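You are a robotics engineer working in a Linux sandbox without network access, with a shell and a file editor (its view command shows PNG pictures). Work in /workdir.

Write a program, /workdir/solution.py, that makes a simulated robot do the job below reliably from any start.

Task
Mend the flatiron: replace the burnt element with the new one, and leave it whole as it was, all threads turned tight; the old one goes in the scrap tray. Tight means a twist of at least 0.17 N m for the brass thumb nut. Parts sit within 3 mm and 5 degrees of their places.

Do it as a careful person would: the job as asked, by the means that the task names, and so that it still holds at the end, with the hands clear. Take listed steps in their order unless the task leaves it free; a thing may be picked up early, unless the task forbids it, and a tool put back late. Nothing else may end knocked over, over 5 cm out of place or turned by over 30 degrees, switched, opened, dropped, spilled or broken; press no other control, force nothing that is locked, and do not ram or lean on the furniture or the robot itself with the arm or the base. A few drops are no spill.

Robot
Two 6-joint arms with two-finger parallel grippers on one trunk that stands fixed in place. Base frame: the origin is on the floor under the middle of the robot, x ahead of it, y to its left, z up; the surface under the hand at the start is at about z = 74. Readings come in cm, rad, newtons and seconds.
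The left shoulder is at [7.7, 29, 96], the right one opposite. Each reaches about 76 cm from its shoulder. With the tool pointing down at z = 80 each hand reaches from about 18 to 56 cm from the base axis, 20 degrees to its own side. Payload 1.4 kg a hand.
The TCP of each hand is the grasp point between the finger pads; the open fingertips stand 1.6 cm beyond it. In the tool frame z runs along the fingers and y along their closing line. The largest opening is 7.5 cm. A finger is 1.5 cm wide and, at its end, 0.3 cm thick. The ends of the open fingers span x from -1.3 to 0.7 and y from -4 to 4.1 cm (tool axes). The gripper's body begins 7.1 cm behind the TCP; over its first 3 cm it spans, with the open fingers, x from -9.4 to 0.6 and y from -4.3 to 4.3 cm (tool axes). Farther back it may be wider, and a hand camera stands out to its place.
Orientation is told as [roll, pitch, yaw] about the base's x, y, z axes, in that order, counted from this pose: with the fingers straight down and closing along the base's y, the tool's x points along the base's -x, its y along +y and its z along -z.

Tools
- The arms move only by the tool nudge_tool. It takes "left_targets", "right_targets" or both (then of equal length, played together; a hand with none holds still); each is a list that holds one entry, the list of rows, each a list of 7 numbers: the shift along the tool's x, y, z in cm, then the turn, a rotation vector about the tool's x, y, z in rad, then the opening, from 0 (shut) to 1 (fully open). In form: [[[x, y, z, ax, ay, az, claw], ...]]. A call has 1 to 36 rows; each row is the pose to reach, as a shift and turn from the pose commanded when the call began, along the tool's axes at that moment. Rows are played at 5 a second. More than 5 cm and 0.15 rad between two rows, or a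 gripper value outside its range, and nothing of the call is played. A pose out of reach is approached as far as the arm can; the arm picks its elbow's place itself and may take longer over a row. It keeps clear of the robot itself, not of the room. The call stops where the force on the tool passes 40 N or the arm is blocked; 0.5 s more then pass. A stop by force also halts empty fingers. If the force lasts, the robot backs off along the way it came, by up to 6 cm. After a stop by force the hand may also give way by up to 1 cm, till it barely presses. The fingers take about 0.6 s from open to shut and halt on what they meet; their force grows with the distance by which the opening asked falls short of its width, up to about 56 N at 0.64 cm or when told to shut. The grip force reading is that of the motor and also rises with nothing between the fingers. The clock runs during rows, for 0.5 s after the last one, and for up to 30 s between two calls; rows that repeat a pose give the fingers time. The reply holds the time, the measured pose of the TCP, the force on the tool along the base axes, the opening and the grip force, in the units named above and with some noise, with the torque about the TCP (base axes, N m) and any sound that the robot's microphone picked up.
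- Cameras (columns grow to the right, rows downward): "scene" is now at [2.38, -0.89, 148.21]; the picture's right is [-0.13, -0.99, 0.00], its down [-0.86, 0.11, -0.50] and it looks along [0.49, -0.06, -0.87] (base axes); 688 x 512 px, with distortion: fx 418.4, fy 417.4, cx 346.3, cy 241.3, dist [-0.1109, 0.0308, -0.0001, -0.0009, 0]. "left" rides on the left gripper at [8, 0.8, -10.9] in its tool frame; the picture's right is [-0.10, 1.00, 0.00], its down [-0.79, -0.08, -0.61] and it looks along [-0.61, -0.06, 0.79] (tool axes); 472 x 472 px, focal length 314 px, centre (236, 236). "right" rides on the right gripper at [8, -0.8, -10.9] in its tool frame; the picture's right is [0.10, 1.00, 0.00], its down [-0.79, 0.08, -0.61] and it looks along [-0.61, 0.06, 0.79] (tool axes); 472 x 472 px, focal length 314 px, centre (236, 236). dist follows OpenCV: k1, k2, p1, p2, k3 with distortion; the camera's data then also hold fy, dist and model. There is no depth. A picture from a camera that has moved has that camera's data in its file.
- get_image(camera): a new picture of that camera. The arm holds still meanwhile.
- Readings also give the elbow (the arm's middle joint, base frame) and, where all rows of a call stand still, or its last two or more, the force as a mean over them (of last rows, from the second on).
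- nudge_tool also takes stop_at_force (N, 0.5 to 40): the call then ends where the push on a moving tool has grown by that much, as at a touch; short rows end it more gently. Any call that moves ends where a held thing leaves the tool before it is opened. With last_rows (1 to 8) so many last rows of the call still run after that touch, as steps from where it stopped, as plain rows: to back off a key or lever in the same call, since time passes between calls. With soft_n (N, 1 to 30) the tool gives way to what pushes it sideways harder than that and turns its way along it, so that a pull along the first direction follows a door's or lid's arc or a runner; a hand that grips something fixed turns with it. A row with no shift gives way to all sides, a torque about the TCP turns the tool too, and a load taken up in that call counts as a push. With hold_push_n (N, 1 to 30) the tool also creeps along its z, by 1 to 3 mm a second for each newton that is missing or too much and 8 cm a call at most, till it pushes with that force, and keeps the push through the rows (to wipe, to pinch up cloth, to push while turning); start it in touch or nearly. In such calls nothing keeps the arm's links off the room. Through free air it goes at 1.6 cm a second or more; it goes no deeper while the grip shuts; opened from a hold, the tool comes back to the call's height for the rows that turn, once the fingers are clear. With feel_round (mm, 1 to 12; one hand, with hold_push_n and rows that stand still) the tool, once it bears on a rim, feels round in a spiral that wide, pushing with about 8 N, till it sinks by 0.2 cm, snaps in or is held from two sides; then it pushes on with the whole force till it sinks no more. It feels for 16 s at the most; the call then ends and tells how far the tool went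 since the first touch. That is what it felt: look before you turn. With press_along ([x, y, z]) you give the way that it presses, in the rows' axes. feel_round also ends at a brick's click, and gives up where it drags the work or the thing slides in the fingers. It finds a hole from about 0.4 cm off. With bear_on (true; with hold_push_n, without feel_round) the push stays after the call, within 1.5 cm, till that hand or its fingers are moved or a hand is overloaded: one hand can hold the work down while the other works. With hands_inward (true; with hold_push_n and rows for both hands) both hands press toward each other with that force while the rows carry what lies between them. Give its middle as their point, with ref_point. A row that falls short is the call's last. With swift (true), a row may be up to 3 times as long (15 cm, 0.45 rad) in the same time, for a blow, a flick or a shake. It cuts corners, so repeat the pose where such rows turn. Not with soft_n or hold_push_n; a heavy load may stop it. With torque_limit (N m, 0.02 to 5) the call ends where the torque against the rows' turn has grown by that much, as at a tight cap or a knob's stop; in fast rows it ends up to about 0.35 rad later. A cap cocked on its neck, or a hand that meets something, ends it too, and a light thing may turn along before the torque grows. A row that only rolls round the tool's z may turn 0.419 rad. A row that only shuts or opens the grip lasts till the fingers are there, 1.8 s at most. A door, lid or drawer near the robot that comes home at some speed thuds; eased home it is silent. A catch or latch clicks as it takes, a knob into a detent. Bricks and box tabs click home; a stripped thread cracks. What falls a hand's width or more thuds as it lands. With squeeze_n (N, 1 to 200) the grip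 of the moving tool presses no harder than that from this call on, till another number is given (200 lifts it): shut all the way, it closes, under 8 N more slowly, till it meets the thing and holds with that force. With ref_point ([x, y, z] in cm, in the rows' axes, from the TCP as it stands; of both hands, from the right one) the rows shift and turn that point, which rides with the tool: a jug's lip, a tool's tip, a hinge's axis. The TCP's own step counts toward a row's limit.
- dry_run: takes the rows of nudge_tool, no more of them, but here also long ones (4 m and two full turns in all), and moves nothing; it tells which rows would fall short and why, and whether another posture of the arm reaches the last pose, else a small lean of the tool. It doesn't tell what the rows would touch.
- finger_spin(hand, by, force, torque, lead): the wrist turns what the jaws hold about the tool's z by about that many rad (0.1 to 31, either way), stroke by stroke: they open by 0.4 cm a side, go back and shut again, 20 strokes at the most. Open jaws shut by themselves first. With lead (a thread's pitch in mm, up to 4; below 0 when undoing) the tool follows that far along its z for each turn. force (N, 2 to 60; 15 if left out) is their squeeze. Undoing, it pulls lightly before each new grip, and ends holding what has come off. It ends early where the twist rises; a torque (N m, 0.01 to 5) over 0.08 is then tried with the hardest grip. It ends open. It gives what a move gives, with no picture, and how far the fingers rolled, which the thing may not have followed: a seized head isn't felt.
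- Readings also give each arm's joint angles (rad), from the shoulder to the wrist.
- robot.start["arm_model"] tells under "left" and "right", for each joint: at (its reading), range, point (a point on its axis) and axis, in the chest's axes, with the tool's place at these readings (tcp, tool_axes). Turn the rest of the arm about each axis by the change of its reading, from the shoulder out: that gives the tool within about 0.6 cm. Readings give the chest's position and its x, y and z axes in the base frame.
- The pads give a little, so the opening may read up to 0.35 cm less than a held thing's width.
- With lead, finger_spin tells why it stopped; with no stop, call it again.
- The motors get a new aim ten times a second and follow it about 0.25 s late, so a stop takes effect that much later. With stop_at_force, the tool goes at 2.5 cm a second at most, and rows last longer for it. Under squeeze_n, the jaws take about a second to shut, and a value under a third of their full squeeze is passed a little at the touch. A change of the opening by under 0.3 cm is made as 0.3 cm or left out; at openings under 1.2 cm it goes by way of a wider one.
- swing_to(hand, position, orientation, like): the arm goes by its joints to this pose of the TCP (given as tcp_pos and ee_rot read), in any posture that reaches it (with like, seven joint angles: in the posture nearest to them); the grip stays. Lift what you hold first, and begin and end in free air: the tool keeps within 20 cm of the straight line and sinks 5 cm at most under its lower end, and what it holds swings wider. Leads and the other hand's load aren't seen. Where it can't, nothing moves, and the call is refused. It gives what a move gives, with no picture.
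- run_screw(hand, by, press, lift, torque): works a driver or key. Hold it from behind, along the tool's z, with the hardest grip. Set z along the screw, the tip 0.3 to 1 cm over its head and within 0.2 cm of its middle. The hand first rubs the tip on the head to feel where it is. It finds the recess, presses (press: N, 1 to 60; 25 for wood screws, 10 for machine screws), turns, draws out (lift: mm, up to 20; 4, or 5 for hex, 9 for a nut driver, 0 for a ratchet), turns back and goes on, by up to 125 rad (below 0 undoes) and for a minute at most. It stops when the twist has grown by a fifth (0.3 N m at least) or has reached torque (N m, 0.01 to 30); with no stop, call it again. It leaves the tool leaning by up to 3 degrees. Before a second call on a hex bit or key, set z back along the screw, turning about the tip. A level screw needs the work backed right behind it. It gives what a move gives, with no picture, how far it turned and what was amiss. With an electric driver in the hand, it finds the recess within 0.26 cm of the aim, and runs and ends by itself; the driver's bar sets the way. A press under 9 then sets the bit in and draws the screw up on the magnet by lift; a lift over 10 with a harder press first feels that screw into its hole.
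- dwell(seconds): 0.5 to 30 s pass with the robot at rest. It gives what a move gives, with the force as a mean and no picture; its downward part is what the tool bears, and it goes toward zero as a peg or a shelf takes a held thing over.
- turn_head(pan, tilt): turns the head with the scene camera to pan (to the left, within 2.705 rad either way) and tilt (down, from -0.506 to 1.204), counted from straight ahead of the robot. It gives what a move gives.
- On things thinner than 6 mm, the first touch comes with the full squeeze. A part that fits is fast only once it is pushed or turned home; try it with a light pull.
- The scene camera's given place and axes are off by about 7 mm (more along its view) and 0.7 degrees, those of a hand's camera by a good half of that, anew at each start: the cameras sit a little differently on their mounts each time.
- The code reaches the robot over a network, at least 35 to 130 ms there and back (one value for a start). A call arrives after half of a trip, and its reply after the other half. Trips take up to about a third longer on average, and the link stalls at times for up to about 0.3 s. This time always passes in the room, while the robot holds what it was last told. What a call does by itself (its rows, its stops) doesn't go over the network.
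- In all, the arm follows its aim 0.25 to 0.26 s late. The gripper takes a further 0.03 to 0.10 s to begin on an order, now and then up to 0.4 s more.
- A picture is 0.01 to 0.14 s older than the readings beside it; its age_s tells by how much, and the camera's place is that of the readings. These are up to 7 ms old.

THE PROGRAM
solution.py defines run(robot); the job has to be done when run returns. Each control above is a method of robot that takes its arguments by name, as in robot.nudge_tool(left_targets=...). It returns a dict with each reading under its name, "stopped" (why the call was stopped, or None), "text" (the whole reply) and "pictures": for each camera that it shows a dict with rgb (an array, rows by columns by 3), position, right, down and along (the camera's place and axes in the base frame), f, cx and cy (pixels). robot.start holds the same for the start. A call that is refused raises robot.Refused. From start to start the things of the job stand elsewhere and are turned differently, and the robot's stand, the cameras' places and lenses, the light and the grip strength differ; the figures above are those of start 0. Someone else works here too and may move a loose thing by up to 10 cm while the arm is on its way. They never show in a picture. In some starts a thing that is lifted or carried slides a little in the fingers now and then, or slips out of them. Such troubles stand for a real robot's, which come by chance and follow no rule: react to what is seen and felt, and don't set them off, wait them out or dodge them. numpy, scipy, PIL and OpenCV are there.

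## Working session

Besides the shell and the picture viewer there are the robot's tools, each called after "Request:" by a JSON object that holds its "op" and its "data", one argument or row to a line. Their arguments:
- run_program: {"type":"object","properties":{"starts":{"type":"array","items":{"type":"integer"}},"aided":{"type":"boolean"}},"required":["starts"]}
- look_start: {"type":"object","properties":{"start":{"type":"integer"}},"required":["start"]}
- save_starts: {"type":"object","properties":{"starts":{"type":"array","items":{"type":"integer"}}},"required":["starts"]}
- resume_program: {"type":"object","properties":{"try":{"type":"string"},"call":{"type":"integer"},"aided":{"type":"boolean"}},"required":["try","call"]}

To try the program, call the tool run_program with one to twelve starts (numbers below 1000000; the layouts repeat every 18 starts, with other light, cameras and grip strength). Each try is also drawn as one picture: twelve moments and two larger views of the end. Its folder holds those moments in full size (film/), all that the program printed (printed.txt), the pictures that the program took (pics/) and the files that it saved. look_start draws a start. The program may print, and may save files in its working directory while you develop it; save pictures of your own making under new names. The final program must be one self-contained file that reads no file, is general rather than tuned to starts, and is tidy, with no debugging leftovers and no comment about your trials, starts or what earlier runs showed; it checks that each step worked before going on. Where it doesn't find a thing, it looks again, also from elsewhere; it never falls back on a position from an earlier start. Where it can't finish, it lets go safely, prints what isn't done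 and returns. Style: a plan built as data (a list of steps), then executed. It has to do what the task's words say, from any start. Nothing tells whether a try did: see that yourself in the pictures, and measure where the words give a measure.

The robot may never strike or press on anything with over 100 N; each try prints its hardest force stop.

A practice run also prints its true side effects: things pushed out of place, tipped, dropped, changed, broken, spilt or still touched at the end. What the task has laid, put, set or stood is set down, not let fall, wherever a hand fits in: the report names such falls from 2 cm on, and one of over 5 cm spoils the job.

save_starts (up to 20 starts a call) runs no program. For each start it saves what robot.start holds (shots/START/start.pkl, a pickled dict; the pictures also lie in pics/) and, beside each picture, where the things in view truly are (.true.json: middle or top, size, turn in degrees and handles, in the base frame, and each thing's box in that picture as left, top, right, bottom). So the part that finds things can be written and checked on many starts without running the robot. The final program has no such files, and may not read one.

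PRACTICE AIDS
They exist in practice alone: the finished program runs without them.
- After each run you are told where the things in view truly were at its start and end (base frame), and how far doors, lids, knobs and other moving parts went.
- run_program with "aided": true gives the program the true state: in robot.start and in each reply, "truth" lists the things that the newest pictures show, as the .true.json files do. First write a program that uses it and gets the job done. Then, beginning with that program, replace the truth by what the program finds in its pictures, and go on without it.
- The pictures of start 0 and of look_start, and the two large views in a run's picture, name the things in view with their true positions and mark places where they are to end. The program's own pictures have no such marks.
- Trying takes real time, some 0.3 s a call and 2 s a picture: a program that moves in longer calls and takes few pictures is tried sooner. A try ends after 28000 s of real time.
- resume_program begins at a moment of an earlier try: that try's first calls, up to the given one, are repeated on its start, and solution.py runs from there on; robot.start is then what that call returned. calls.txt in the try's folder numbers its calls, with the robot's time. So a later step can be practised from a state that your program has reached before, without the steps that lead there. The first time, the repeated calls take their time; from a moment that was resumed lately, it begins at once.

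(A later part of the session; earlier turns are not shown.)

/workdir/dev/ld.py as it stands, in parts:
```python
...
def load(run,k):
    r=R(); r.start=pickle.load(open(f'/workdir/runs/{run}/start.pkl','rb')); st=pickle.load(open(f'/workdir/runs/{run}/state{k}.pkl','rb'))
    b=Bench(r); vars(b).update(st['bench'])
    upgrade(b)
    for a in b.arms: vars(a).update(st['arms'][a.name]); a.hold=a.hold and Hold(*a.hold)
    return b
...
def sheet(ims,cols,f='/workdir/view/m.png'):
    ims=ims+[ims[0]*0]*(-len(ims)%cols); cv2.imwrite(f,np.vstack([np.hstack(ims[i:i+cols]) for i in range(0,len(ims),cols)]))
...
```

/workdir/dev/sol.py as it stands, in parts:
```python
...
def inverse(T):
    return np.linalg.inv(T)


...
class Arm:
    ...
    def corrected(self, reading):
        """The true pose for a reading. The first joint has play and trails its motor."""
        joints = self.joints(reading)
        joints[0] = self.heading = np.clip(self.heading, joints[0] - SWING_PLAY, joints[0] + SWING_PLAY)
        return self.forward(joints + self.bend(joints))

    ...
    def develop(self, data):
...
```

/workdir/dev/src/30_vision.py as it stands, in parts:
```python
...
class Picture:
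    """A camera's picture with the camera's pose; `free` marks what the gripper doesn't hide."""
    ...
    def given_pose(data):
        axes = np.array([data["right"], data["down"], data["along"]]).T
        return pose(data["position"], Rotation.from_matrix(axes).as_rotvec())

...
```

```bash
cd /workdir; cat dev/src/80_plan.py; cat dev/ed.py; cat dev/dbg.py
```

```text
# ------------------------------------------------------------------------------------- steps

def iron_off(bench, place):
    """How far the iron's heel or tip is from a place."""
    ends = flat([-8, 8])
    return apart(bench.places["soleplate"] @ ends, place @ ends).max()


def bring_iron(bench):
    if iron_off(bench, bench.spots["soleplate"]) > 1:
        carry(bench, "soleplate", bench.spots["soleplate"])
        locate(bench, bench.right, "soleplate")


def take_off(bench, name):
    arm = bench.right
    if bench.root(name) == "plate" != name:
        return
    if not bench.on_iron(name, bench.pose_of(name)):
        return lay_aside(bench, name)
    if name in NUTS:
        unscrew(bench, name)
    else:
        picture = take(bench, arm, name, HOLDS[name][0])
        if name == "plate" and "burnt element" in bench.carrier:
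            bench.attach("burnt element", "plate" if element_clings(arm, picture) else "soleplate")
    set_down(bench, arm, raised(spot_for(bench, name), 0.3 * (bench.carrier.get("burnt element") == name)))


def pry_apart(bench):
    """The burnt element may be baked onto the plate: spread the fingers between them."""
    arm = bench.right
    if bench.carrier.get("burnt element") != "plate":
        return
    if hold_ease(bench, arm, "plate", WEDGE, bench.places["plate"]) < -0.1:
        lay_aside(bench, "plate")
    reach_for(bench, arm, "plate", WEDGE)
    for gap in np.linspace(4, WEDGE.width, 5):
        arm.set_fingers(gap)
    parted = arm.gap > WEDGE.width - 0.5
    arm.set_fingers(WEDGE.width - 1)
    arm.glide(over(bench, "plate", arm.pose), 0.6)
    if not parted:
        raise Trouble("the burnt element doesn't come off the plate")
    bench.detach("burnt element")
    for name, shift in PRIED.items():
        bench.places[name] = bench.places[name] @ shift


def put_on(bench, name):
    arm = bench.right
    if name in bench.carrier:
        return
    if bench.on_iron(name, bench.places[name]):
        take_off(bench, name)
    seat, parts = thread_on(bench, name), bench.members(name)
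    lower(arm, seat, seat[:3, 2], 0.35)
    bench.attach(name)
    let_go(bench, arm)
    pictures = [arm.snapshot()]
    iron_seen = recognise(bench, "soleplate", pictures, 1.5, 0.12)
    for part in parts:
        if not (iron_seen and sits(bench, part, pictures)):
            bench.detach(part)
            bench.lost = arm, part
            raise Trouble(f"the {part} doesn't sit right")


def screw_on(bench, name):
    arm = bench.right
    if name in bench.carrier:
        reach_for(bench, arm, name, nut_hold(bench, name, SWEEP))
    else:
        thread_on(bench, name)
        bench.attach(name, height=THREAD)
        arm.held, arm.load = None, 0.
    while turns_out(bench, name) > 0.2:
        to_go = 2 * np.pi * (turns_out(bench, name) - 0.12)
        stroke(bench, name, max(wrist_turn(bench, name) - to_go, -SWEEP), 12)
        wind_back(bench, name, SWEEP)
    for _ in range(6):
        if turn_tight(bench, name):
            arm.set_fingers(NUT_HOLDS[0].opening)
            return arm.glide(over(bench, name, arm.pose), 0.6)
        wind_back(bench, name, SWEEP)
    raise Trouble(f"the {name} doesn't get tight")


def scrap(bench):
    def beds():
        return level(bench.places["tray"], bench.places["tray"][2, 3]) @ flat(yaw=[0, np.pi]) @ flat(0.2, z=TRAY_FLOOR)

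    here, *ends = grip_eases(bench, "burnt element", np.array([bench.places["burnt element"], *beds()])).T
    merit = ends + 0.5 * np.minimum(ends, here).clip(0)
    bed, best = np.unravel_index(merit.argmax(), merit.shape)
    arm = grips(bench, "burnt element")[best][0]
    locate(bench, arm, "tray")
    if apart(bench.places["burnt element"], bench.places["tray"]) > 2:
        carry(bench, "burnt element", beds()[bed])
        locate(bench, arm, "tray")
    if apart(bench.places["burnt element"], bench.places["tray"]) > 2:
        raise Trouble("the burnt element isn't in the tray")


def return_iron(bench):
    if iron_off(bench, bench.home) > 2.5:
        carry(bench, "soleplate", bench.home)


def inspect(bench):
    pictures = views(bench, bench.right, "soleplate", 2, 1.5)
    if not recognise(bench, "soleplate", pictures, 4, 0.2, UNSURE):
        bench.lost = bench.right, "soleplate"
        raise Trouble("the iron isn't where it was")
    for name in ("cover", "knob", "handle", "front nut", "rear nut"):
        if not sits(bench, name, pictures):
            raise Trouble(f"the {name} doesn't sit right")


# -------------------------------------------------------------------------------------- plan

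PLAN = [
    ("clear the head's view", clear_view),
    ("find the things", find_things),
    ("calibrate the arms", calibrate_arms),
    ("measure the things", measure_things),
    ("share out the board", arrange),
    ("bring the iron within reach", bring_iron),
    ("undo the front nut", take_off, "front nut"),
    ("undo the rear nut", take_off, "rear nut"),
    ("take off the handle", take_off, "handle"),
    ("take off the knob", take_off, "knob"),
    ("take off the cover", take_off, "cover"),
    ("take off the plate", take_off, "plate"),
    ("take off the burnt element", take_off, "burnt element"),
    ("put on the new element", put_on, "new element"),
    ("free the plate", pry_apart),
    ("put on the plate", put_on, "plate"),
    ("put on the thermostat", put_on, "thermostat"),
    ("put on the cover", put_on, "cover"),
    ("put on the knob", put_on, "knob"),
    ("put on the handle", put_on, "handle"),
    ("tighten the front nut", screw_on, "front nut"),
    ("tighten the rear nut", screw_on, "rear nut"),
    ("scrap the burnt element", scrap),
    ("put the iron back", return_iron),
    ("inspect the iron", inspect),
    ("draw the hands back", withdraw),
]
ATTEMPTS = 8


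def note_slip(bench, arm):
    """The held thing has slipped out. If it is the plate, the thermostat may have stayed in the fingers."""
    name, hold = arm.held, HOLDS["thermostat"][0]
    bench.places[name], bench.lost = level(arm.pose @ arm.grasp, FLOOR), (arm, name)
    arm.held, arm.load = None, 0.
    if bench.carrier.get("thermostat") == name == "plate" and abs(arm.gap - hold.width) < 0.5:
        bench.detach("thermostat")
        arm.held, arm.hold, arm.grasp, arm.origin = "thermostat", hold, arm.grasp @ raised(IN_PLATE, -0.7), None
        find_lost(bench, arm, name)
        bench.lost = None


def free_hand(bench, arm):
    """Put back whatever a hand still holds."""
    if arm.held:
        arm.follow([arm.aim] * 2)
        if abs(arm.gap - arm.hold.width) > 0.5:
            note_slip(bench, arm)
    if arm.held:
        if bench.on_iron(arm.held, arm.pose @ arm.grasp):
            arm.glide(raised(arm.pose, max(depth_on_studs(bench, arm) + 2.2, 0)), 0.6)
        place, arm.origin = arm.origin, None
        set_down(bench, arm, spot_for(bench, arm.held) if place is None else place)
    if arm.opening == 0:
        arm.set_fingers(arm.gap + 1.3)


def recover(bench):
    """After a mishap, free the hands, draw them back and find what is lost."""
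    for arm in bench.arms:
        free_hand(bench, arm)
    withdraw(bench)
    for arm in bench.arms:
        arm.reset_aim()
    if bench.lost:
        find_lost(bench, *bench.lost)
        bench.lost = None


def give_up(bench):
    for arm in bench.arms:
        free_hand(bench, arm)
    withdraw(bench)


def carry_out(bench, title, action, *arguments):
    for attempt in range(ATTEMPTS):
        try:
            if attempt and action is not give_up:
                recover(bench)
            action(bench, *arguments)
            return True
        except (Trouble, bench.robot.Refused) as trouble:
            print(f"Couldn't {title}: {trouble}.")
    return False


def run(robot):
    bench = Bench(robot)
    for number, step in enumerate(PLAN):
        if not carry_out(bench, *step):
            carry_out(bench, "let go safely", give_up)
            print("Not done: " + "; ".join(title for title, *_ in PLAN[number:]) + ".")
            return
    print("The iron is mended.")
import glob
def sub(f,a,b,n=1):
    f=glob.glob(f'/workdir/dev/src/{f}*')[0] if not f.startswith(('dev','/')) else f
    s=open(f).read(); assert a in s,(f,a); open(f,'w').write(s.replace(a,b,n))


# ================= dev layer =================
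import pickle, time, base64, traceback, sys
np.set_printoptions(precision=2, suppress=True, linewidth=250)
class D: n=0; t0=time.time(); clock=0; pic=0; truth=[]; f=None; recs=[]; bench=None; step=''
def log(*a):
    if D.f is None: D.f=open('log.txt','w')
    print(f'{D.n:4d} {D.clock:6.1f}',*a,file=D.f,flush=True)
def pp(T): return f'[{T[0,3]:.2f} {T[1,3]:.2f} {T[2,3]:.2f} y{np.degrees(yaw_of(T)):.1f} t{np.degrees(T[:2,2]).round(1)}]'
def ss(s): return f'{s[:3]}{np.degrees(s[3:]).round(1)}'
def tlog(*names):
    for t in D.truth or []:
        if not names or any(n.split()[-1] in t['name'] for n in names):
            if 'leaflet' not in t['name']: log('      T',t['name'],t.get('centre'),t['yaw'],t.get('tilt'),t.get('foot_top_z'))
class Proxy:
    def __init__(s,r): s.r=r; s.start=r.start; s.Refused=r.Refused
    def __getattr__(s,k):
        def call(**kw):
            D.n+=1; o=getattr(s.r,k)(**kw); D.clock=o.get('clock',D.clock); D.truth=o.get('truth')
            x=[l for l in o['text'].split('\n') if l and not l.startswith(('clock','left','right','chest','head','truth'))]
            if x and k!='get_image': log('   TEXT',x)
            return o
        return call
def overlay(tag,pictures,items):
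    ims=[]
    for P in pictures[:3]:
        s=1.5; im=cv2.resize((255*(P.rgb/255)**.7).astype(np.uint8)[...,::-1],None,fx=s,fy=s)
        for shape,T in items:
            p=apply(T,contour(shape,point(inverse(T)@P.eye))[0])
            if len(p):
                for a in (P.project(p[P.shows(p)])+.5)*s-.5: cv2.circle(im,tuple((a*16).astype(int)),14,(0,255,0),-1,cv2.LINE_AA,4)
        ims.append(im[::-1,::-1] if im.shape[0]==im.shape[1] else im)
    D.pic+=1; nm=f'o{D.n:04d}_{tag.replace(" ","_")}'; cv2.imwrite(nm+'.jpg',np.hstack(ims),[1,80]); return nm
def state(b): return dict(bench={k:(None if k=='lost' else v) for k,v in vars(b).items() if k not in('robot','arms','left','right')},arms={a.name:{k:(tuple(v) if isinstance(v,Hold) else v) for k,v in vars(a).items() if k!='robot'} for a in b.arms},n=D.n)
def wrapf(owner,name):
    def deco(g):
        f=getattr(owner,name) if owner else globals()[name]
        w=lambda *a,**k:g(f,*a,**k)
        setattr(owner,name,w) if owner else globals().__setitem__(name,w)
    return deco
@wrapf(Arm,'follow')
def _(f,a,aims,**k):
    try: f(a,aims,**k)
    finally: log('  ',a.name[0],'/'.join(x.name for x in traceback.extract_stack()[-9:-2] if x.name[0] not in '_<')[-38:],len(aims),pp(a.pose),'lag',ss(step_between(a.aim,a.pose)),'F',a.reply[a.name+'_contact_force'],'tw',a.twist,'g',a.gap,a.reply[a.name+'_gripper_force'])
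@wrapf(Arm,'photograph')
def _(f,a):
    P=f(a); P.n=D.n; b=D.bench
    with open('shots.pkl','ab') as o: pickle.dump(dict(n=D.n,arm=a.name,step=D.step,eye=P.eye,tool=P.tool,gap=a.gap,f=P.focal[0],held=a.held,grasp=a.grasp,places=b.places,carrier=b.carrier,seats=b.seats,truth=D.truth),o)
    return P
@wrapf(None,'fit')
def _(f,*a,**k): o=f(*a,**k); D.recs.append(o); return o
@wrapf(None,'search')
def _(f,*a,**k): o=f(*a,**k); D.scores=[s for s,_ in o]; return o
@wrapf(None,'recognise')
def _(f,b,name,pics,*a,**k):
    D.recs=[]; old=b.places.get(name,np.eye(4)); t=time.process_time(); ok=f(b,name,pics,*a,**k); T=D.recs[-1][0]
    log('SEE',name,ok,pp(T),'d',ss(step_between(old,T)),'score',np.array(D.scores),'share',np.array([r[1] for r in D.recs]),'view',np.array([r[2] for r in D.recs]),f'{time.process_time()-t:.1f}s',overlay('see '+name,pics,[(b.shape(name),T)])); tlog(name); return ok
@wrapf(None,'check_grasp')
def _(f,b,a):
    D.recs=[]; old=a.grasp; P=f(b,a)
    log('GRASP',a.held,'d',ss(step_between(old,a.grasp)),'nom',ss(step_between(inverse(a.hold.tool),a.grasp)),'share',np.array([r[1] for r in D.recs]),pp(a.pose@a.grasp),overlay('grasp '+a.held,[P],[(b.shape(a.held),P.tool@a.grasp)])); tlog(a.held); return P
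@wrapf(None,'sits')
def _(f,b,name,pics):
    ok=f(b,name,pics); c='soleplate'; T,q,v=D.recs[-1]
    log('SITS',name,ok,ss(step_between(b.pose_of(name),T@b.on_root(name))),round(q,2),round(v,2),overlay('sits '+name,pics,[(b.shape(c,name),T)])); tlog(name,'soleplate'); return ok
@wrapf(None,'depth_on_studs')
def _(f,b,a):
    d=f(b,a)
    if getattr(D,'dn',0)!=D.n: D.dn=D.n; log('DEPTH',a.held,round(d,2),pp(inverse(b.places['soleplate']@SEATS[a.held])@a.pose@a.grasp)); tlog(a.held,'soleplate')
    return d
@wrapf(None,'lower')
def _(f,a,place,*x):
    try: return f(a,place,*x)
    finally: log('LOWER',a.held,pp(inverse(place)@a.pose@a.grasp)); tlog(a.held,'soleplate')
@wrapf(None,'wind_back')
def _(f,b,name,*x):
    o=f(b,name,*x); log('WIND',name,round(turns_out(b,name),2),pp(b.places['soleplate']),np.array(D.recs[-1][1:])); tlog(name,'soleplate'); return o
@wrapf(None,'turn_tight')
def _(f,b,name):
    tlog(name); o=f(b,name); log('TIGHT',name,o); tlog(name,'soleplate'); return o
@wrapf(None,'recover')
def _(f,b,*x):
    log('RECOVER'); tlog(); D.fails=getattr(D,'fails',0)+1
    pickle.dump(dict(state(b),k=TITLES.index(D.step),lost=b.lost and (b.lost[0].name,b.lost[1])),open(f'stateR{D.fails}.pkl','wb'))
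    if D.fails>MAXFAIL: raise KeyboardInterrupt
    return f(b,*x)
@wrapf(Trouble,'__init__')
def _(f,s,*a): f(s,*a); log('TROUBLE',*a)
@wrapf(None,'carry_out')
def _(f,b,title,*x):
    D.bench=b; D.step=title; k=TITLES.index(title); log('STEP',k,title,int(time.time()-D.t0)); pickle.dump(state(b),open(f'state{k}.pkl','wb'))
    if k==STOP: raise KeyboardInterrupt
    if k==5: log('SPOTS',{n:pp(T) for n,T in b.spots.items()},[np.degrees(a.offsets) for a in b.arms])
    return f(b,title,*x)
TITLES=[s[0] for s in PLAN]+["let go safely"]
@wrapf(None,'run')
def _(f,robot):
    r=Proxy(robot)
    if RESUME:
        k,st,start=pickle.loads(base64.b64decode(RESUME)); r.start=start; D.n=st['n']; del PLAN[:k]
        for c in start['pictures'].values(): c['rgb']=np.zeros(c['rgb'],np.uint8)
        @wrapf(Bench,'__init__')
        def _(g,b,robot):
            g(b,robot); vars(b).update(st['bench'])
            for a in b.arms: vars(a).update(st['arms'][a.name]); a.hold=a.hold and Hold(*a.hold)
            if 'lost' in st:
                b.lost=st['lost'] and (getattr(b,st['lost'][0]),st['lost'][1]); t,act,*x=PLAN[0]; once=[1]
                def first(*a):
                    if once: once.pop(); raise Trouble('resumed')
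                    return act(*a)
                PLAN[0]=(t,first,*x)
    else: pickle.dump(robot.start,open('start.pkl','wb'))
    try: f(r)
    except KeyboardInterrupt: print('dev stop at',D.step)
    except Exception: log(traceback.format_exc()); print('CRASH',D.step,traceback.format_exc()[-300:])
    import resource; log('END',int(time.time()-D.t0),resource.getrusage(0).ru_maxrss//1000,'MB cpu',int(time.process_time()))
@wrapf(None,'sight_shaft')
def _(f,seat,P):
    T=f(seat,P); log('SHAFT',point(inverse(seat)@T),np.array([r[1]*r[2] for r in D.recs[-9:]]),overlay('shaft',[P],[([Prism(disc(0,0,.3),.8,.8)],T)])); tlog('thermostat','knob','soleplate'); return T
@wrapf(None,'recognise_nut')
def _(f,b,name,pics):
    D.recs=[]; ok=f(b,name,pics); R=D.recs[:50*len(pics)]; sh=np.array([r[1] for r in R]).reshape(50,-1); ti=np.degrees([tilt_of(r[0]) for r in R[::len(pics)]]); k=sh.mean(1).argmax(); T=b.places[name] if ok else R[k*len(pics)][0]
    log('NUT',name,ok,point(T,z=.81),'tilt',ti[k].round(),sh[k],'other',sh.mean(1)[abs(ti-ti[k])>25].max().round(2),overlay('nut',pics,[(NUT,T)])); tlog(name); return ok
@wrapf(None,'element_clings')
def _(f,*a): o=f(*a); log('CLINGS',o,D.recs[-1][1]); return o
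@wrapf(None,'take')
def _(f,b,a,name,hold): log('TAKE',a.name,name,round(hold.yaw,1),round(hold.pitch,2),round(float(hold_ease(b,a,name,hold,b.pose_of(name))),1)); return f(b,a,name,hold)
@wrapf(None,'feel_tip')
def _(f,*a): log('FEEL'); f(*a); log('FELT')
```

```bash
cd /workdir; cat dev/src/40_arm.py; cat dev/ld.py
```

```text
# -------------------------------------------------------------------------------------- arms

SHOULDER, UPPER_ARM, FOREARM, WRIST = 2.0, 26.4, 25.22, 7.4
LINKS = [((0, 0, 0), 2), ((SHOULDER, 0, 0), 1), ((0, 0, UPPER_ARM), 1),
         ((0, 0, FOREARM), 1), ((0, 0, WRIST), 0), ((0, 0, 0), 2)]
HAND = pose((4.4, 0, 16.63))
JOINT_LOW, JOINT_HIGH = vec(-1.5, -0.7, 0.2, -1.27, -1.5, -2.03), vec(1.5, 2.0, 2.7, 1.75, 1.5, 2.03)
SWING_PLAY, PITCH_FLEX, LEAN_FLEX = 0.0022, 0.012, 0.011
STIFFNESS = vec(8000, 8000, 8000, 2000, 1000, 1000)
MOST_LAG = vec(1.2, 1.2, 1.5, 0.06, 0.06, 0.06)
FULL_GAP, REST_HEIGHT = 7.5, 100.
SHOULDER_PLATE = np.array([(x, y, 90) for x in (-5, 16) for y in (-45, 0, 45)])
FINGER = np.array([(0.843, 2.246, -5.365), (0.719, 0.691, -1.319), (0.65, 0.241, 1.498), (0.558, 0, 1.526),
                   (-0.518, 0, 1.577), (-1.67, 0, 0.16), (-2.834, 0.06, -1.162), (-8, 0, -7), (0.85, 2.3, -7)])


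def fingers(gap):
    """The corners of both fingers as the hand's camera sees them, in the tool's frame."""
    return [(FINGER + [0, gap / 2, 0]) * [1, side, 1] for side in (-1, 1)]


def hand_hull(gap):
    """Points on the outside of the hand, in the tool's frame."""
    finger = [(0, 0.3, 1.6), (0.7, 0.8, -1.5), (-3, 0.3, -1.2), (0.8, 2.3, -5), (-5.5, 0.3, -4)]
    return np.array([(x, side * (gap / 2 + y), z) for x, y, z in finger for side in (-1, 1)]
                    + [(x, y, -6.8) for x in (-9.4, -6, -2.6, 0.8) for y in (-5.5, -2, 2, 5.5)]
                    + [(x, y, -8.8) for x in (4, 7, 10) for y in (-3, 0, 3)]
                    + [(0, 0, 1.6), (-9.4, -4, -24), (-9.4, 4, -24)])


class Arm:
    """One arm. `pose` is where its tool is and `aim` where it is told to be, both corrected by
    the offsets of the joints; `command` is the aim as the robot itself reckons it. `grasp` is
    the pose of the `held` thing in the tool's frame, `load` its weight and `origin` where it lay."""

    def __init__(self, robot, name):
        self.robot, self.name = robot, name
        self.side = 1 if name == "left" else -1
        self.base = pose(vec(*robot.start["arm_model"][name]["point"][0][:2], 0) + robot.start["chest position"])
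        self.frame, self.offsets, self.heading = np.eye(4), np.zeros(6), 0.
        self.take_readings(robot.start)
        self.command, self.aim, self.opening = self.reading, self.pose, self.gap
        self.held, self.hold, self.grasp, self.origin, self.load = None, None, None, None, 0.
        self.rest = downward(27, 42 * self.side, REST_HEIGHT, 0.5 * self.side, -0.17)
        self.given_mount = inverse(self.reading) @ Picture.given_pose(robot.start["pictures"][name])
        self.mount = self.given_mount

    def shift(self, T):
        """Correct the place at which the whole arm is taken to stand."""
        self.frame, self.base, self.command = T @ np.array([self.frame, self.base, self.command])
        self.take_readings(self.reply)
        self.aim = self.pose

    def forward(self, joints):
        T = self.base
        for (shift, axis), angle in zip(LINKS, np.moveaxis(joints, -1, 0)):
            T = T @ pose(shift, np.multiply.outer(angle, np.eye(3)[axis]))
        return T @ HAND

    def joints(self, tool):
        T = inverse(self.base) @ tool @ inverse(HAND)
        swing = np.arctan2(T[..., 1, 3], T[..., 0, 3])
        T = flat(yaw=-swing) @ T
        pitch = np.arctan2(T[..., 0, 2], T[..., 2, 2]) % (2 * np.pi)
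        out, up = T[..., 0, 3] - SHOULDER - WRIST * np.sin(pitch), T[..., 2, 3] - WRIST * np.cos(pitch)
        elbow = np.arccos(np.clip((out ** 2 + up ** 2 - UPPER_ARM ** 2 - FOREARM ** 2)
                                  / (2 * UPPER_ARM * FOREARM), -1, 1))
        shoulder = np.arctan2(out, up) - np.arctan2(FOREARM * np.sin(elbow), UPPER_ARM + FOREARM * np.cos(elbow))
        return np.stack([swing, shoulder, elbow, pitch - shoulder - elbow,
                         -np.arcsin(np.clip(T[..., 1, 2], -1, 1)), np.arctan2(T[..., 1, 0], T[..., 1, 1])], -1)

    def bend(self, joints):
        """How far the links are off their motors: the offsets, and the hand's weight on the wrist."""
        return (self.offsets + np.multiply.outer(np.sin(joints[..., 1:4].sum(-1)), PITCH_FLEX * np.eye(6)[3])
                - np.multiply.outer(np.sin(joints[..., 4]), LEAN_FLEX * np.eye(6)[4]))

    def motors(self, tool):
        joints = self.joints(tool)
        return joints - self.bend(joints - self.offsets)

    def leeway(self, tool):
        """Roughly how far the tool could go on from a pose; below zero it is out of reach."""
        motors = self.motors(tool)
        stretch = (UPPER_ARM + FOREARM) * (np.cos(JOINT_LOW[2] / 2) - np.cos(motors[..., 2] / 2))
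        return np.minimum(stretch, 12 * np.minimum(motors - JOINT_LOW, JOINT_HIGH - motors).min(-1))

    def corrected(self, reading):
        """The true pose for a reading. The first joint has play and trails its motor."""
        joints = self.joints(reading)
        joints[0] = self.heading = np.clip(self.heading, joints[0] - SWING_PLAY, joints[0] + SWING_PLAY)
        return self.forward(joints + self.bend(joints))

    def sag(self, motors):
        """How far each newton in the hand turns the joints."""
        heights = self.forward(motors[:, None] + 1e-3 * np.eye(7, 6))[..., 2, 3]
        return (heights[:, :6] - heights[:, 6:]) / 1e-3 / STIFFNESS

    def take_readings(self, reply):
        self.reading = self.frame @ downward(*reply[self.name + "_tcp_pos"], *reply[self.name + "_ee_rot"][::-1])
        self.pose = self.corrected(self.reading)
        self.gap = reply[self.name + "_finger_gap"]
        self.twist = reply[self.name + "_wrist_torque"][2]
        self.reply = reply

    def reset_aim(self):
        """In free air, tell the robot outright to stay where it is, so that its command is known."""
        position, orientation, joints = (list(self.reply[f"{self.name}_{key}"])
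                                         for key in ("tcp_pos", "ee_rot", "joint angles"))
        self.command, self.aim = self.reading, self.pose
        self.take_readings(self.robot.swing_to(hand=self.name, position=position, orientation=orientation, like=joints))

    def follow(self, aims, load=None, **options):
        """Play these aims, one a row, and meanwhile take up or give off a load."""
        motors = self.motors(np.array(aims))
        loads = np.linspace(self.load, self.load if load is None else load, len(aims) + 1)[1:]
        commands = self.forward(np.clip(motors + loads[:, None] * self.sag(motors), JOINT_LOW, JOINT_HIGH))
        self.load = loads[-1]
        for first in range(0, len(commands), 36):
            batch = commands[first:first + 36]
            rows = [[*step_between(np.eye(4), inverse(self.command) @ T).tolist(), min(self.opening / FULL_GAP, 1.)]
                    for T in batch]
            reply = self.robot.nudge_tool(**{self.name + "_targets": [rows]}, **options)
            self.take_readings(reply)
            self.command, self.aim = batch[-1], aims[first + len(batch) - 1]
            if reply["stopped"]:
                self.command, self.aim = self.reading, self.pose
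                raise Trouble(f"the {self.name} arm was stopped: {reply['stopped']}")

    def swing(self, poses, pace=4.):
        """Go through poses by the joints, starting and ending gently."""
        corners = self.joints(np.array([self.aim, *poses]))
        joints = np.vstack([np.linspace(a, b, 6) for a, b in zip(corners, corners[1:])])
        steps = np.array([step_between(A, B) for A, B in itertools.pairwise(self.forward(joints))])
        sizes = np.maximum(np.linalg.norm(steps[:, :3], axis=1) / pace, np.linalg.norm(steps[:, 3:], axis=1) / 0.13)
        clock = np.r_[0, np.cumsum(sizes + 1e-6)]
        rows = np.linspace(-0.6, clock[-1] + 0.6, int(clock[-1] + 1.2) + 2)[1:]
        self.follow(self.forward(np.array([np.interp(rows, clock, angles) for angles in joints.T]).T))

    def steer(self, target, gain=1., pace=1.):
        """One straight move to a target, aimed beyond it by as much as the tool now trails."""
        goal = stepped(self.pose, gain * step_between(self.pose, target))
        lag = np.clip(step_between(self.pose, self.aim), -MOST_LAG, MOST_LAG)
        self.follow(line(self.aim, stepped(goal, lag), pace))

    @property
    def pressure(self):
        """How far the aim lies below the tool; each cm is about 7 N."""
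        return self.pose[2, 3] - self.aim[2, 3]

    def miss(self, target):
        return np.linalg.norm(step_between(self.pose, target) * [1, 1, 1, 8, 8, 8])

    def glide(self, goal, tolerance=0.15):
        """Go straight to a goal in short moves, then close in on it."""
        for waypoint in line(self.pose, goal, 2.5):
            self.steer(waypoint)
            if self.miss(waypoint) > 1.8:
                raise Trouble(f"the {self.name} hand is held up")
        for attempt in range(6):
            if self.miss(goal) < tolerance * (1 + attempt / 5):
                return
            self.steer(goal, 0.7)
        if self.miss(goal) > tolerance + 0.45:
            raise Trouble(f"the {self.name} hand doesn't get to its place")

    def jiggle(self, reach, bearing, rounds=4):
        """Ease off what the tool rests on, then come down again while rocking to and fro."""
        rows = np.arange(4 * rounds + 1)
        across = reach * np.sin(rows * np.pi / 2) * np.exp(1j * (bearing + 0.3 * rows))
        steps = np.c_[across.real, across.imag, np.linspace(0.25, -0.5, len(rows)), 0 * rows, 0 * rows,
                      0.05 * reach * np.sin(rows * 3 * np.pi / 8)]
        self.follow([*(stepped(self.pose, step) for step in steps), raised(self.pose, -0.8)])

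    def set_fingers(self, opening, squeeze=200):
        self.opening = opening
        self.follow([self.aim], squeeze_n=squeeze)

    def wrist(self, tools):
        """Points on the motor that stands out ahead of the wrist."""
        middle, along = point(tools, *-point(HAND)), tools[..., :3, 2]
        across = unit(np.cross([0, 0, 1], middle - point(self.base)))
        return np.stack([middle + 10 * np.cross(along, across) + 3.5 * rim for rim in (along, across, -across)], -2)

    def hull(self, tools):
        """Points on the wrist, the hand and what it holds, for each of these poses."""
        points = [hand_hull(max(self.gap, self.opening))]
        if self.held:
            points.append(apply(self.grasp, footprint(self.held)))
        return np.concatenate([self.wrist(tools), apply(tools, np.vstack(points))], -2)

    def photograph(self):
        data = self.robot.get_image(camera=self.name)["pictures"][self.name]
        self.pose = self.corrected(self.frame @ Picture.given_pose(data) @ inverse(self.given_mount))
        return self.develop(data)

    def snapshot(self):
        """A picture taken when the hand has come to rest."""
        self.follow([self.aim])
        return self.photograph()

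    def develop(self, data):
        picture = Picture(data, self.mount)
        for finger in fingers(self.gap):
            picture.blank(finger[1:7])
            picture.blank(finger[[0, 1, 6, 7, 8]])
        picture.blank(np.array([(0.8, y, z) for y in (-7, 7) for z in (-5.6, -10)]))
        picture.tool, picture.eye = self.pose, self.pose @ self.mount
        return picture
# load a saved state into a Bench (offline)
import sys,pickle; sys.path.insert(0,'/workdir/dev')
import sol; from sol import *
np.set_printoptions(precision=2,suppress=True,linewidth=200)
class R:
    class Refused(Exception): pass
def upgrade(b):
    if 'thermostat' not in b.seats: b.attach('thermostat','plate')
    return b
def load(run,k):
    r=R(); r.start=pickle.load(open(f'/workdir/runs/{run}/start.pkl','rb')); st=pickle.load(open(f'/workdir/runs/{run}/state{k}.pkl','rb'))
    b=Bench(r); vars(b).update(st['bench'])
    upgrade(b)
    for a in b.arms: vars(a).update(st['arms'][a.name]); a.hold=a.hold and Hold(*a.hold)
    return b
import glob,json
from moved import shots
def pic(run,s):
    f=[s['file']]
    d=dict(rgb=cv2.imread(f[0])[...,::-1],f=s['f'],cx=236,cy=236,position=[0,0,0],right=[1,0,0],down=[0,1,0],along=[0,0,1])
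    class A: mount=inverse(s['tool'])@s['eye']; gap=s['gap']; pose=s['tool']
    P=Arm.develop(A,d); P.raw=d['rgb']; return P
def crop(P,items,size=400,pad=1.25,gamma=.7,label='',dots=True):
    pts=[]
    for shape,T in items:
        p=apply(T,contour(shape,point(inverse(T)@P.eye))[0]); pts.append(P.project(p[P.shows(p)]))
    a=np.vstack(pts); c=(a.min(0)+a.max(0))/2; s=size/((a.max(0)-a.min(0)).max()*pad)
    M=np.array([[-s,0,size/2+s*c[0]],[0,-s,size/2+s*c[1]]]); im=cv2.warpAffine((255*(P.raw/255)**gamma).astype(np.uint8)[...,::-1].copy(),M,(size,size),flags=cv2.INTER_CUBIC)
    for q,col in zip(pts if dots else [],[(0,255,0),(255,0,255),(255,255,0)]):
        for u in q@M[:,:2].T+M[:,2]: cv2.circle(im,tuple((u*16).astype(int)),22,col,-1,cv2.LINE_AA,4)
    cv2.putText(im,str(label),(3,14),0,.5,(0,255,255)); return im
def sheet(ims,cols,f='/workdir/view/m.png'):
    ims=ims+[ims[0]*0]*(-len(ims)%cols); cv2.imwrite(f,np.vstack([np.hstack(ims[i:i+cols]) for i in range(0,len(ims),cols)]))
def bench_of(s):
    b=Bench.__new__(Bench); b.places,b.carrier,b.seats=dict(s['places']),dict(s['carrier']),dict(s['seats']); return upgrade(b)
```

```bash
cd /workdir; cat dev/moved.py | head -30; grep -h " NUT " runs/02[1-6]*/log.txt | wc -l; grep -h -A2 " NUT " runs/026*/log.txt | cut -c1-170 | head -12; ls runs | grep -E "^0(29|30)"; ls runs/029*146/pics | sed -n '/^31[0-9]/,/^36/p' | grep png | tr '\n' ' '; nproc; free -g
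```

```text
# when did the leaflet / board / tray move
import sys,pickle,numpy as np
def shots(run):
    f=open(f'/workdir/runs/{run}/shots.pkl','rb')
    import glob,os
    fs=sorted([x for x in glob.glob(f'/workdir/runs/{run}/pics/*t.png') if '/000_' not in x],key=lambda x:int(os.path.basename(x).split('_')[0]))
    while 1:
        try: yield dict(pickle.load(f),file=fs.pop(0) if fs else None)
        except EOFError: return
if __name__=='__main__':
  for run in sys.argv[1:]:
    last={}
    for s in shots(run):
        for t in s['truth'] or []:
            if t['name'] in('iron leaflet','iron repair board','scrap tray'):
                c=np.array(t['centre']); l=last.get(t['name'])
                if l and np.abs(c-l[0]).max()>.15: print(run,t['name'],l[1],'->',s['n'],s['step'],l[0],c)
                last[t['name']]=(c,s['n'])
192
 913 1115.7 NUT front nut True [47.45 -4.32 76.02] tilt 40.0 [0.9  1.   0.97] other 0.58 o0913_nut
 913 1115.7       T brass thumb nut [41.3, -21.8, 86.3] -110.0 0 [85.5, 87.1]
 913 1115.7       T brass thumb nut [47.8, -4.8, 75.9] 57.0 40 [74.3, 77.6]
--
 925 1134.7 NUT front nut True [47.42 -4.27 76.07] tilt 40.0 [0.9  0.86 0.81] other 0.54 o0925_nut
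 925 1134.7       T brass thumb nut [41.3, -21.8, 86.3] -110.0 0 [85.5, 87.1]
 925 1134.7       T brass thumb nut [47.8, -4.8, 75.9] 57.0 40 [74.3, 77.6]
--
 935 1153.1 NUT front nut True [47.44 -4.32 76.04] tilt 40.0 [0.9  0.8  0.85] other 0.55 o0935_nut
 935 1153.1       T brass thumb nut [41.3, -21.8, 86.3] -110.0 0 [85.5, 87.1]
 935 1153.1       T brass thumb nut [47.8, -4.8, 75.9] 57.0 40 [74.3, 77.6]
--
029_start145
029_start146
029_start147
029_start148
029_start149
029_start150
029_start151
029_start152
029_start153
029_start154
030_start146
030_start150
030_start151
030_start152
316_right.png 320_right.png 323_right.png 325_scene.png 328_right.png 331_right.png 334_right.png 337_right.png 340_right.png 343_right.png 346_right.png 350_right.png 353_right.png 359_right.png 2
               total        used        free      shared  buff/cache   available
Mem:               3           0           3           0           0           3
Swap:              0           0           0
```

```bash
cd /workdir; ls runs/029*151/pics | grep png | awk -F_ '$1>=490 && $1<=760' | tr '\n' ' '; cat runs/029*151/printed.txt; cat runs/029*146/pics/316_right.json; ls runs/030*151; ls -t dev/*.py | head
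```

```text
491_right.png 510_right.png 513_right.png 530_right.png 533_right.png 544_right.png 554_right.png 557_right.png 561_right.png 579_right.png 597_right.png 612_right.png 615_right.png 626_right.png 629_right.png 632_right.png 645_right.png 648_right.png 652_right.png 671_right.png 677_right.png 680_right.png 683_right.png 686_right.png 690_right.png 708_right.png 727_right.png 745_right.png Couldn't measure the things: the new element is not to be seen.
Couldn't put on the plate: the right arm was stopped: stopped in row 8 (right hand): the held thing left the tool; the commanded pose is now the measured one.
Couldn't put on the plate: the right hand doesn't get to its place.
Couldn't put on the plate: the right hand doesn't get to its place.
Couldn't put on the plate: the thermostat doesn't sit right.
Couldn't put on the thermostat: the right hand doesn't get to its place.
Couldn't put on the thermostat: the right hand doesn't get to its place.
Couldn't put on the thermostat: the right hand doesn't get to its place.
Couldn't put on the thermostat: the right hand doesn't get to its place.
Couldn't put on the thermostat: the right hand doesn't get to its place.
Couldn't put on the thermostat: the right hand doesn't get to its place.
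Couldn't put on the thermostat: the right hand doesn't get to its place.
Couldn't put on the thermostat: the right hand doesn't get to its place.
Not done: put on the thermostat; put on the cover; put on the knob; put on the handle; tighten the front nut; tighten the rear nut; scrap the burnt element; put the iron back; inspect the iron; draw the hands back.
{"position": [20.74, -26.5, 93.63], "right": [0.748, 0.6615, -0.0549], "down": [0.6107, -0.6535, 0.4472], "along": [0.2599, -0.3681, -0.8927], "f": 313.6, "cx": 236.0, "cy": 236.0, "age_s": 0.044}calls.txt
film
film.png
log.txt
o0005_see_board.jpg
o0005_see_new_element.jpg
o0005_see_soleplate.jpg
o0005_see_tray.jpg
o0086_see_soleplate.jpg
o0088_see_board.jpg
o0088_see_new_element.jpg
o0088_see_soleplate.jpg
o0088_see_tray.jpg
o0094_see_new_element.jpg
o0097_see_soleplate.jpg
o0106_grasp_soleplate.jpg
o0108_grasp_soleplate.jpg
o0118_see_soleplate.jpg
o0124_see_soleplate.jpg
o0127_see_soleplate.jpg
o0194_grasp_front_nut.jpg
o0205_see_soleplate.jpg
o0272_grasp_rear_nut.jpg
o0283_see_soleplate.jpg
o0294_grasp_handle.jpg
o0296_grasp_handle.jpg
o0306_see_soleplate.jpg
o0316_grasp_knob.jpg
o0319_grasp_knob.jpg
o0330_see_soleplate.jpg
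o0346_grasp_cover.jpg
o0349_grasp_cover.jpg
o0359_see_soleplate.jpg
o0375_grasp_plate.jpg
o0378_grasp_plate.jpg
o0389_see_new_element.jpg
o0397_grasp_new_element.jpg
o0399_grasp_new_element.jpg
o0408_see_new_element.jpg
o0411_see_new_element.jpg
o0419_grasp_new_element.jpg
o0421_grasp_new_element.jpg
o0430_see_new_element.jpg
o0433_see_soleplate.jpg
o0436_see_new_element.jpg
o0448_grasp_new_element.jpg
o0452_grasp_new_element.jpg
o0457_grasp_new_element.jpg
o0477_see_soleplate.jpg
o0477_sits_new_element.jpg
o0480_see_plate.jpg
o0496_see_soleplate.jpg
o0499_see_plate.jpg
o0510_grasp_plate.jpg
o0514_grasp_plate.jpg
o0521_grasp_plate.jpg
o0523_grasp_plate.jpg
o0543_see_soleplate.jpg
o0543_sits_plate.jpg
o0543_sits_thermostat.jpg
o0546_see_soleplate.jpg
o0549_see_cover.jpg
o0557_grasp_cover.jpg
o0559_grasp_cover.jpg
o0565_grasp_cover.jpg
o0581_see_soleplate.jpg
o0581_sits_cover.jpg
o0584_see_knob.jpg
o0593_grasp_knob.jpg
o0596_grasp_knob.jpg
o0596_see_soleplate.jpg
o0596_shaft.jpg
o0601_grasp_knob.jpg
o0610_see_soleplate.jpg
o0610_sits_knob.jpg
o0613_see_handle.jpg
o0621_grasp_handle.jpg
o0623_grasp_handle.jpg
o0623_see_soleplate.jpg
o0630_grasp_handle.jpg
o0645_see_soleplate.jpg
o0645_sits_handle.jpg
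o0648_see_front_nut.jpg
o0656_grasp_front_nut.jpg
o0658_grasp_front_nut.jpg
o0658_see_soleplate.jpg
o0667_grasp_front_nut.jpg
o0674_grasp_front_nut.jpg
o0758_see_rear_nut.jpg
o0766_grasp_rear_nut.jpg
o0768_grasp_rear_nut.jpg
o0768_see_soleplate.jpg
o0773_grasp_rear_nut.jpg
o0779_grasp_rear_nut.jpg
o0781_grasp_rear_nut.jpg
o0870_see_tray.jpg
o0873_see_burnt_element.jpg
o0881_grasp_burnt_element.jpg
o0885_grasp_burnt_element.jpg
o0894_see_burnt_element.jpg
o0900_see_tray.jpg
o0904_see_soleplate.jpg
o0915_grasp_soleplate.jpg
o0917_grasp_soleplate.jpg
o0927_see_soleplate.jpg
o0933_see_soleplate.jpg
o0933_sits_cover.jpg
o0933_sits_front_nut.jpg
o0933_sits_handle.jpg
o0933_sits_knob.jpg
o0933_sits_rear_nut.jpg
pics
printed.txt
shots.pkl
solution.py
start.pkl
state0.pkl
state1.pkl
state10.pkl
state11.pkl
state12.pkl
state13.pkl
state14.pkl
state15.pkl
state16.pkl
state17.pkl
state18.pkl
state19.pkl
state2.pkl
state20.pkl
state21.pkl
state22.pkl
state23.pkl
state24.pkl
state25.pkl
state3.pkl
state4.pkl
state5.pkl
state6.pkl
state7.pkl
state8.pkl
state9.pkl
dev/sol.py
dev/mk.py
dev/dbg.py
dev/x_blind.py
dev/t47.py
dev/t46.py
dev/t45.py
dev/sol27.py
dev/t44.py
dev/t43.py
```

```bash
cd /workdir; cat > dev/c29.py <<'E'
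# pictures of the clean 029 tries with the calibration of 030
from ld import *
def pics29(start,k,ns):
    b=load(f'030_start{start}',k); a=b.right; out=[]
    for n in ns:
        f=glob.glob(f'/workdir/runs/029_start{start}/pics/{n}_*.png')[0]; d=json.load(open(f[:-4]+'.json')); d['rgb']=cv2.imread(f)[...,::-1]
        if 'scene' in f:
            P=Picture(d); P.eye=b.levelling@P.given@b.scene_error
        else:
            a.gap=4.4; a.pose=a.corrected(a.frame@Picture.given_pose(d)@inverse(a.given_mount)); P=a.develop(d)
        P.raw=d['rgb']; out.append(P)
    return b,out
if __name__=='__main__':
    ims=[]
    for st,k,ns in((146,7,[316,320,323,325,328,331,334,337]),(151,15,[510,513,554,557,561,629,677,683])):
        b,Ps=pics29(st,k,ns)
        for n,P in zip(ns,Ps):
            im=cv2.resize((255*(P.raw/255)**.8).astype(np.uint8)[...,::-1],(380,380)); im=im.copy() if n==325 else im[::-1,::-1].copy(); cv2.putText(im,str(n),(3,14),0,.5,(0,255,255)); ims.append(im)
    sheet(ims,4)
E
cd dev; python c29.py
```

```text
(no output)
```

View /workdir/view/m.png

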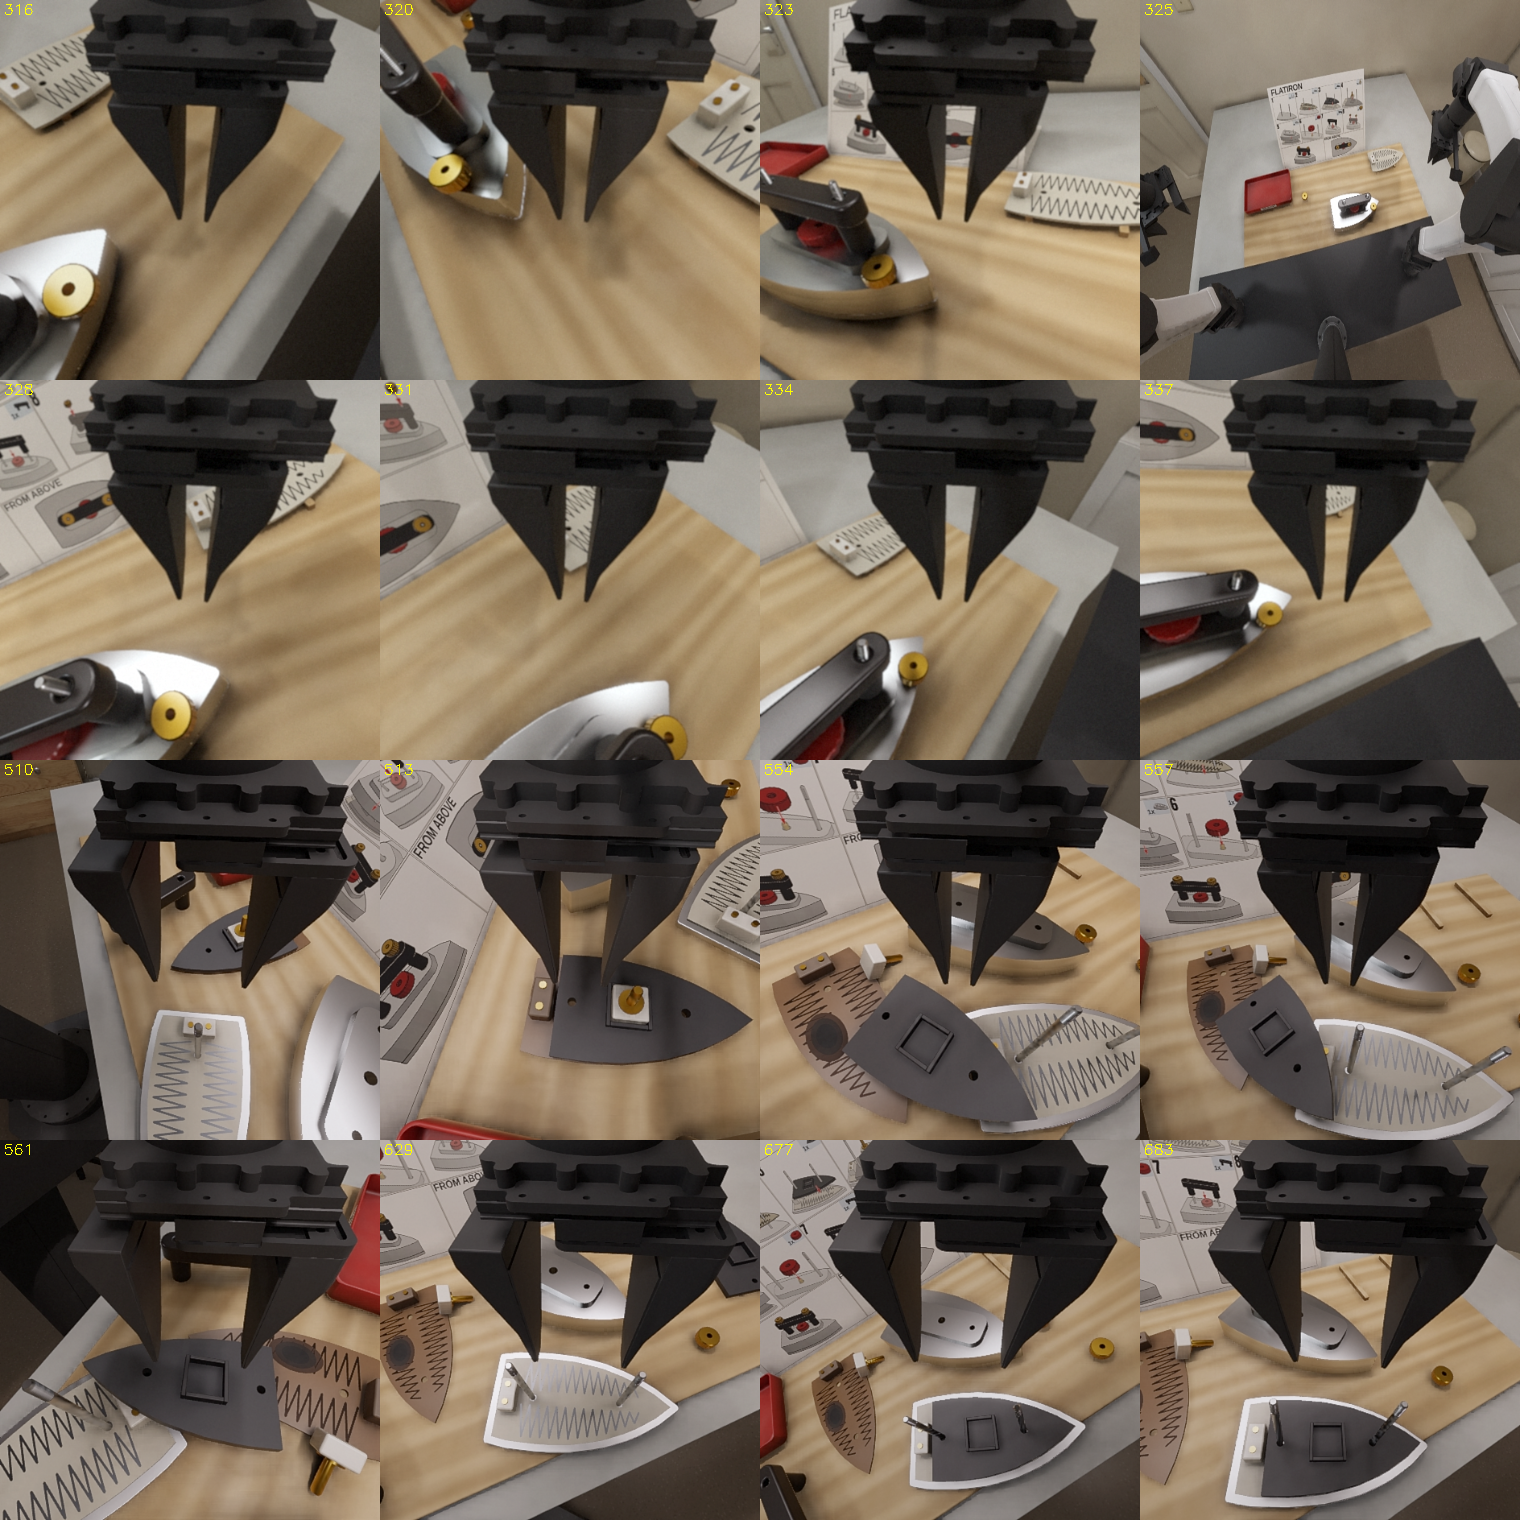

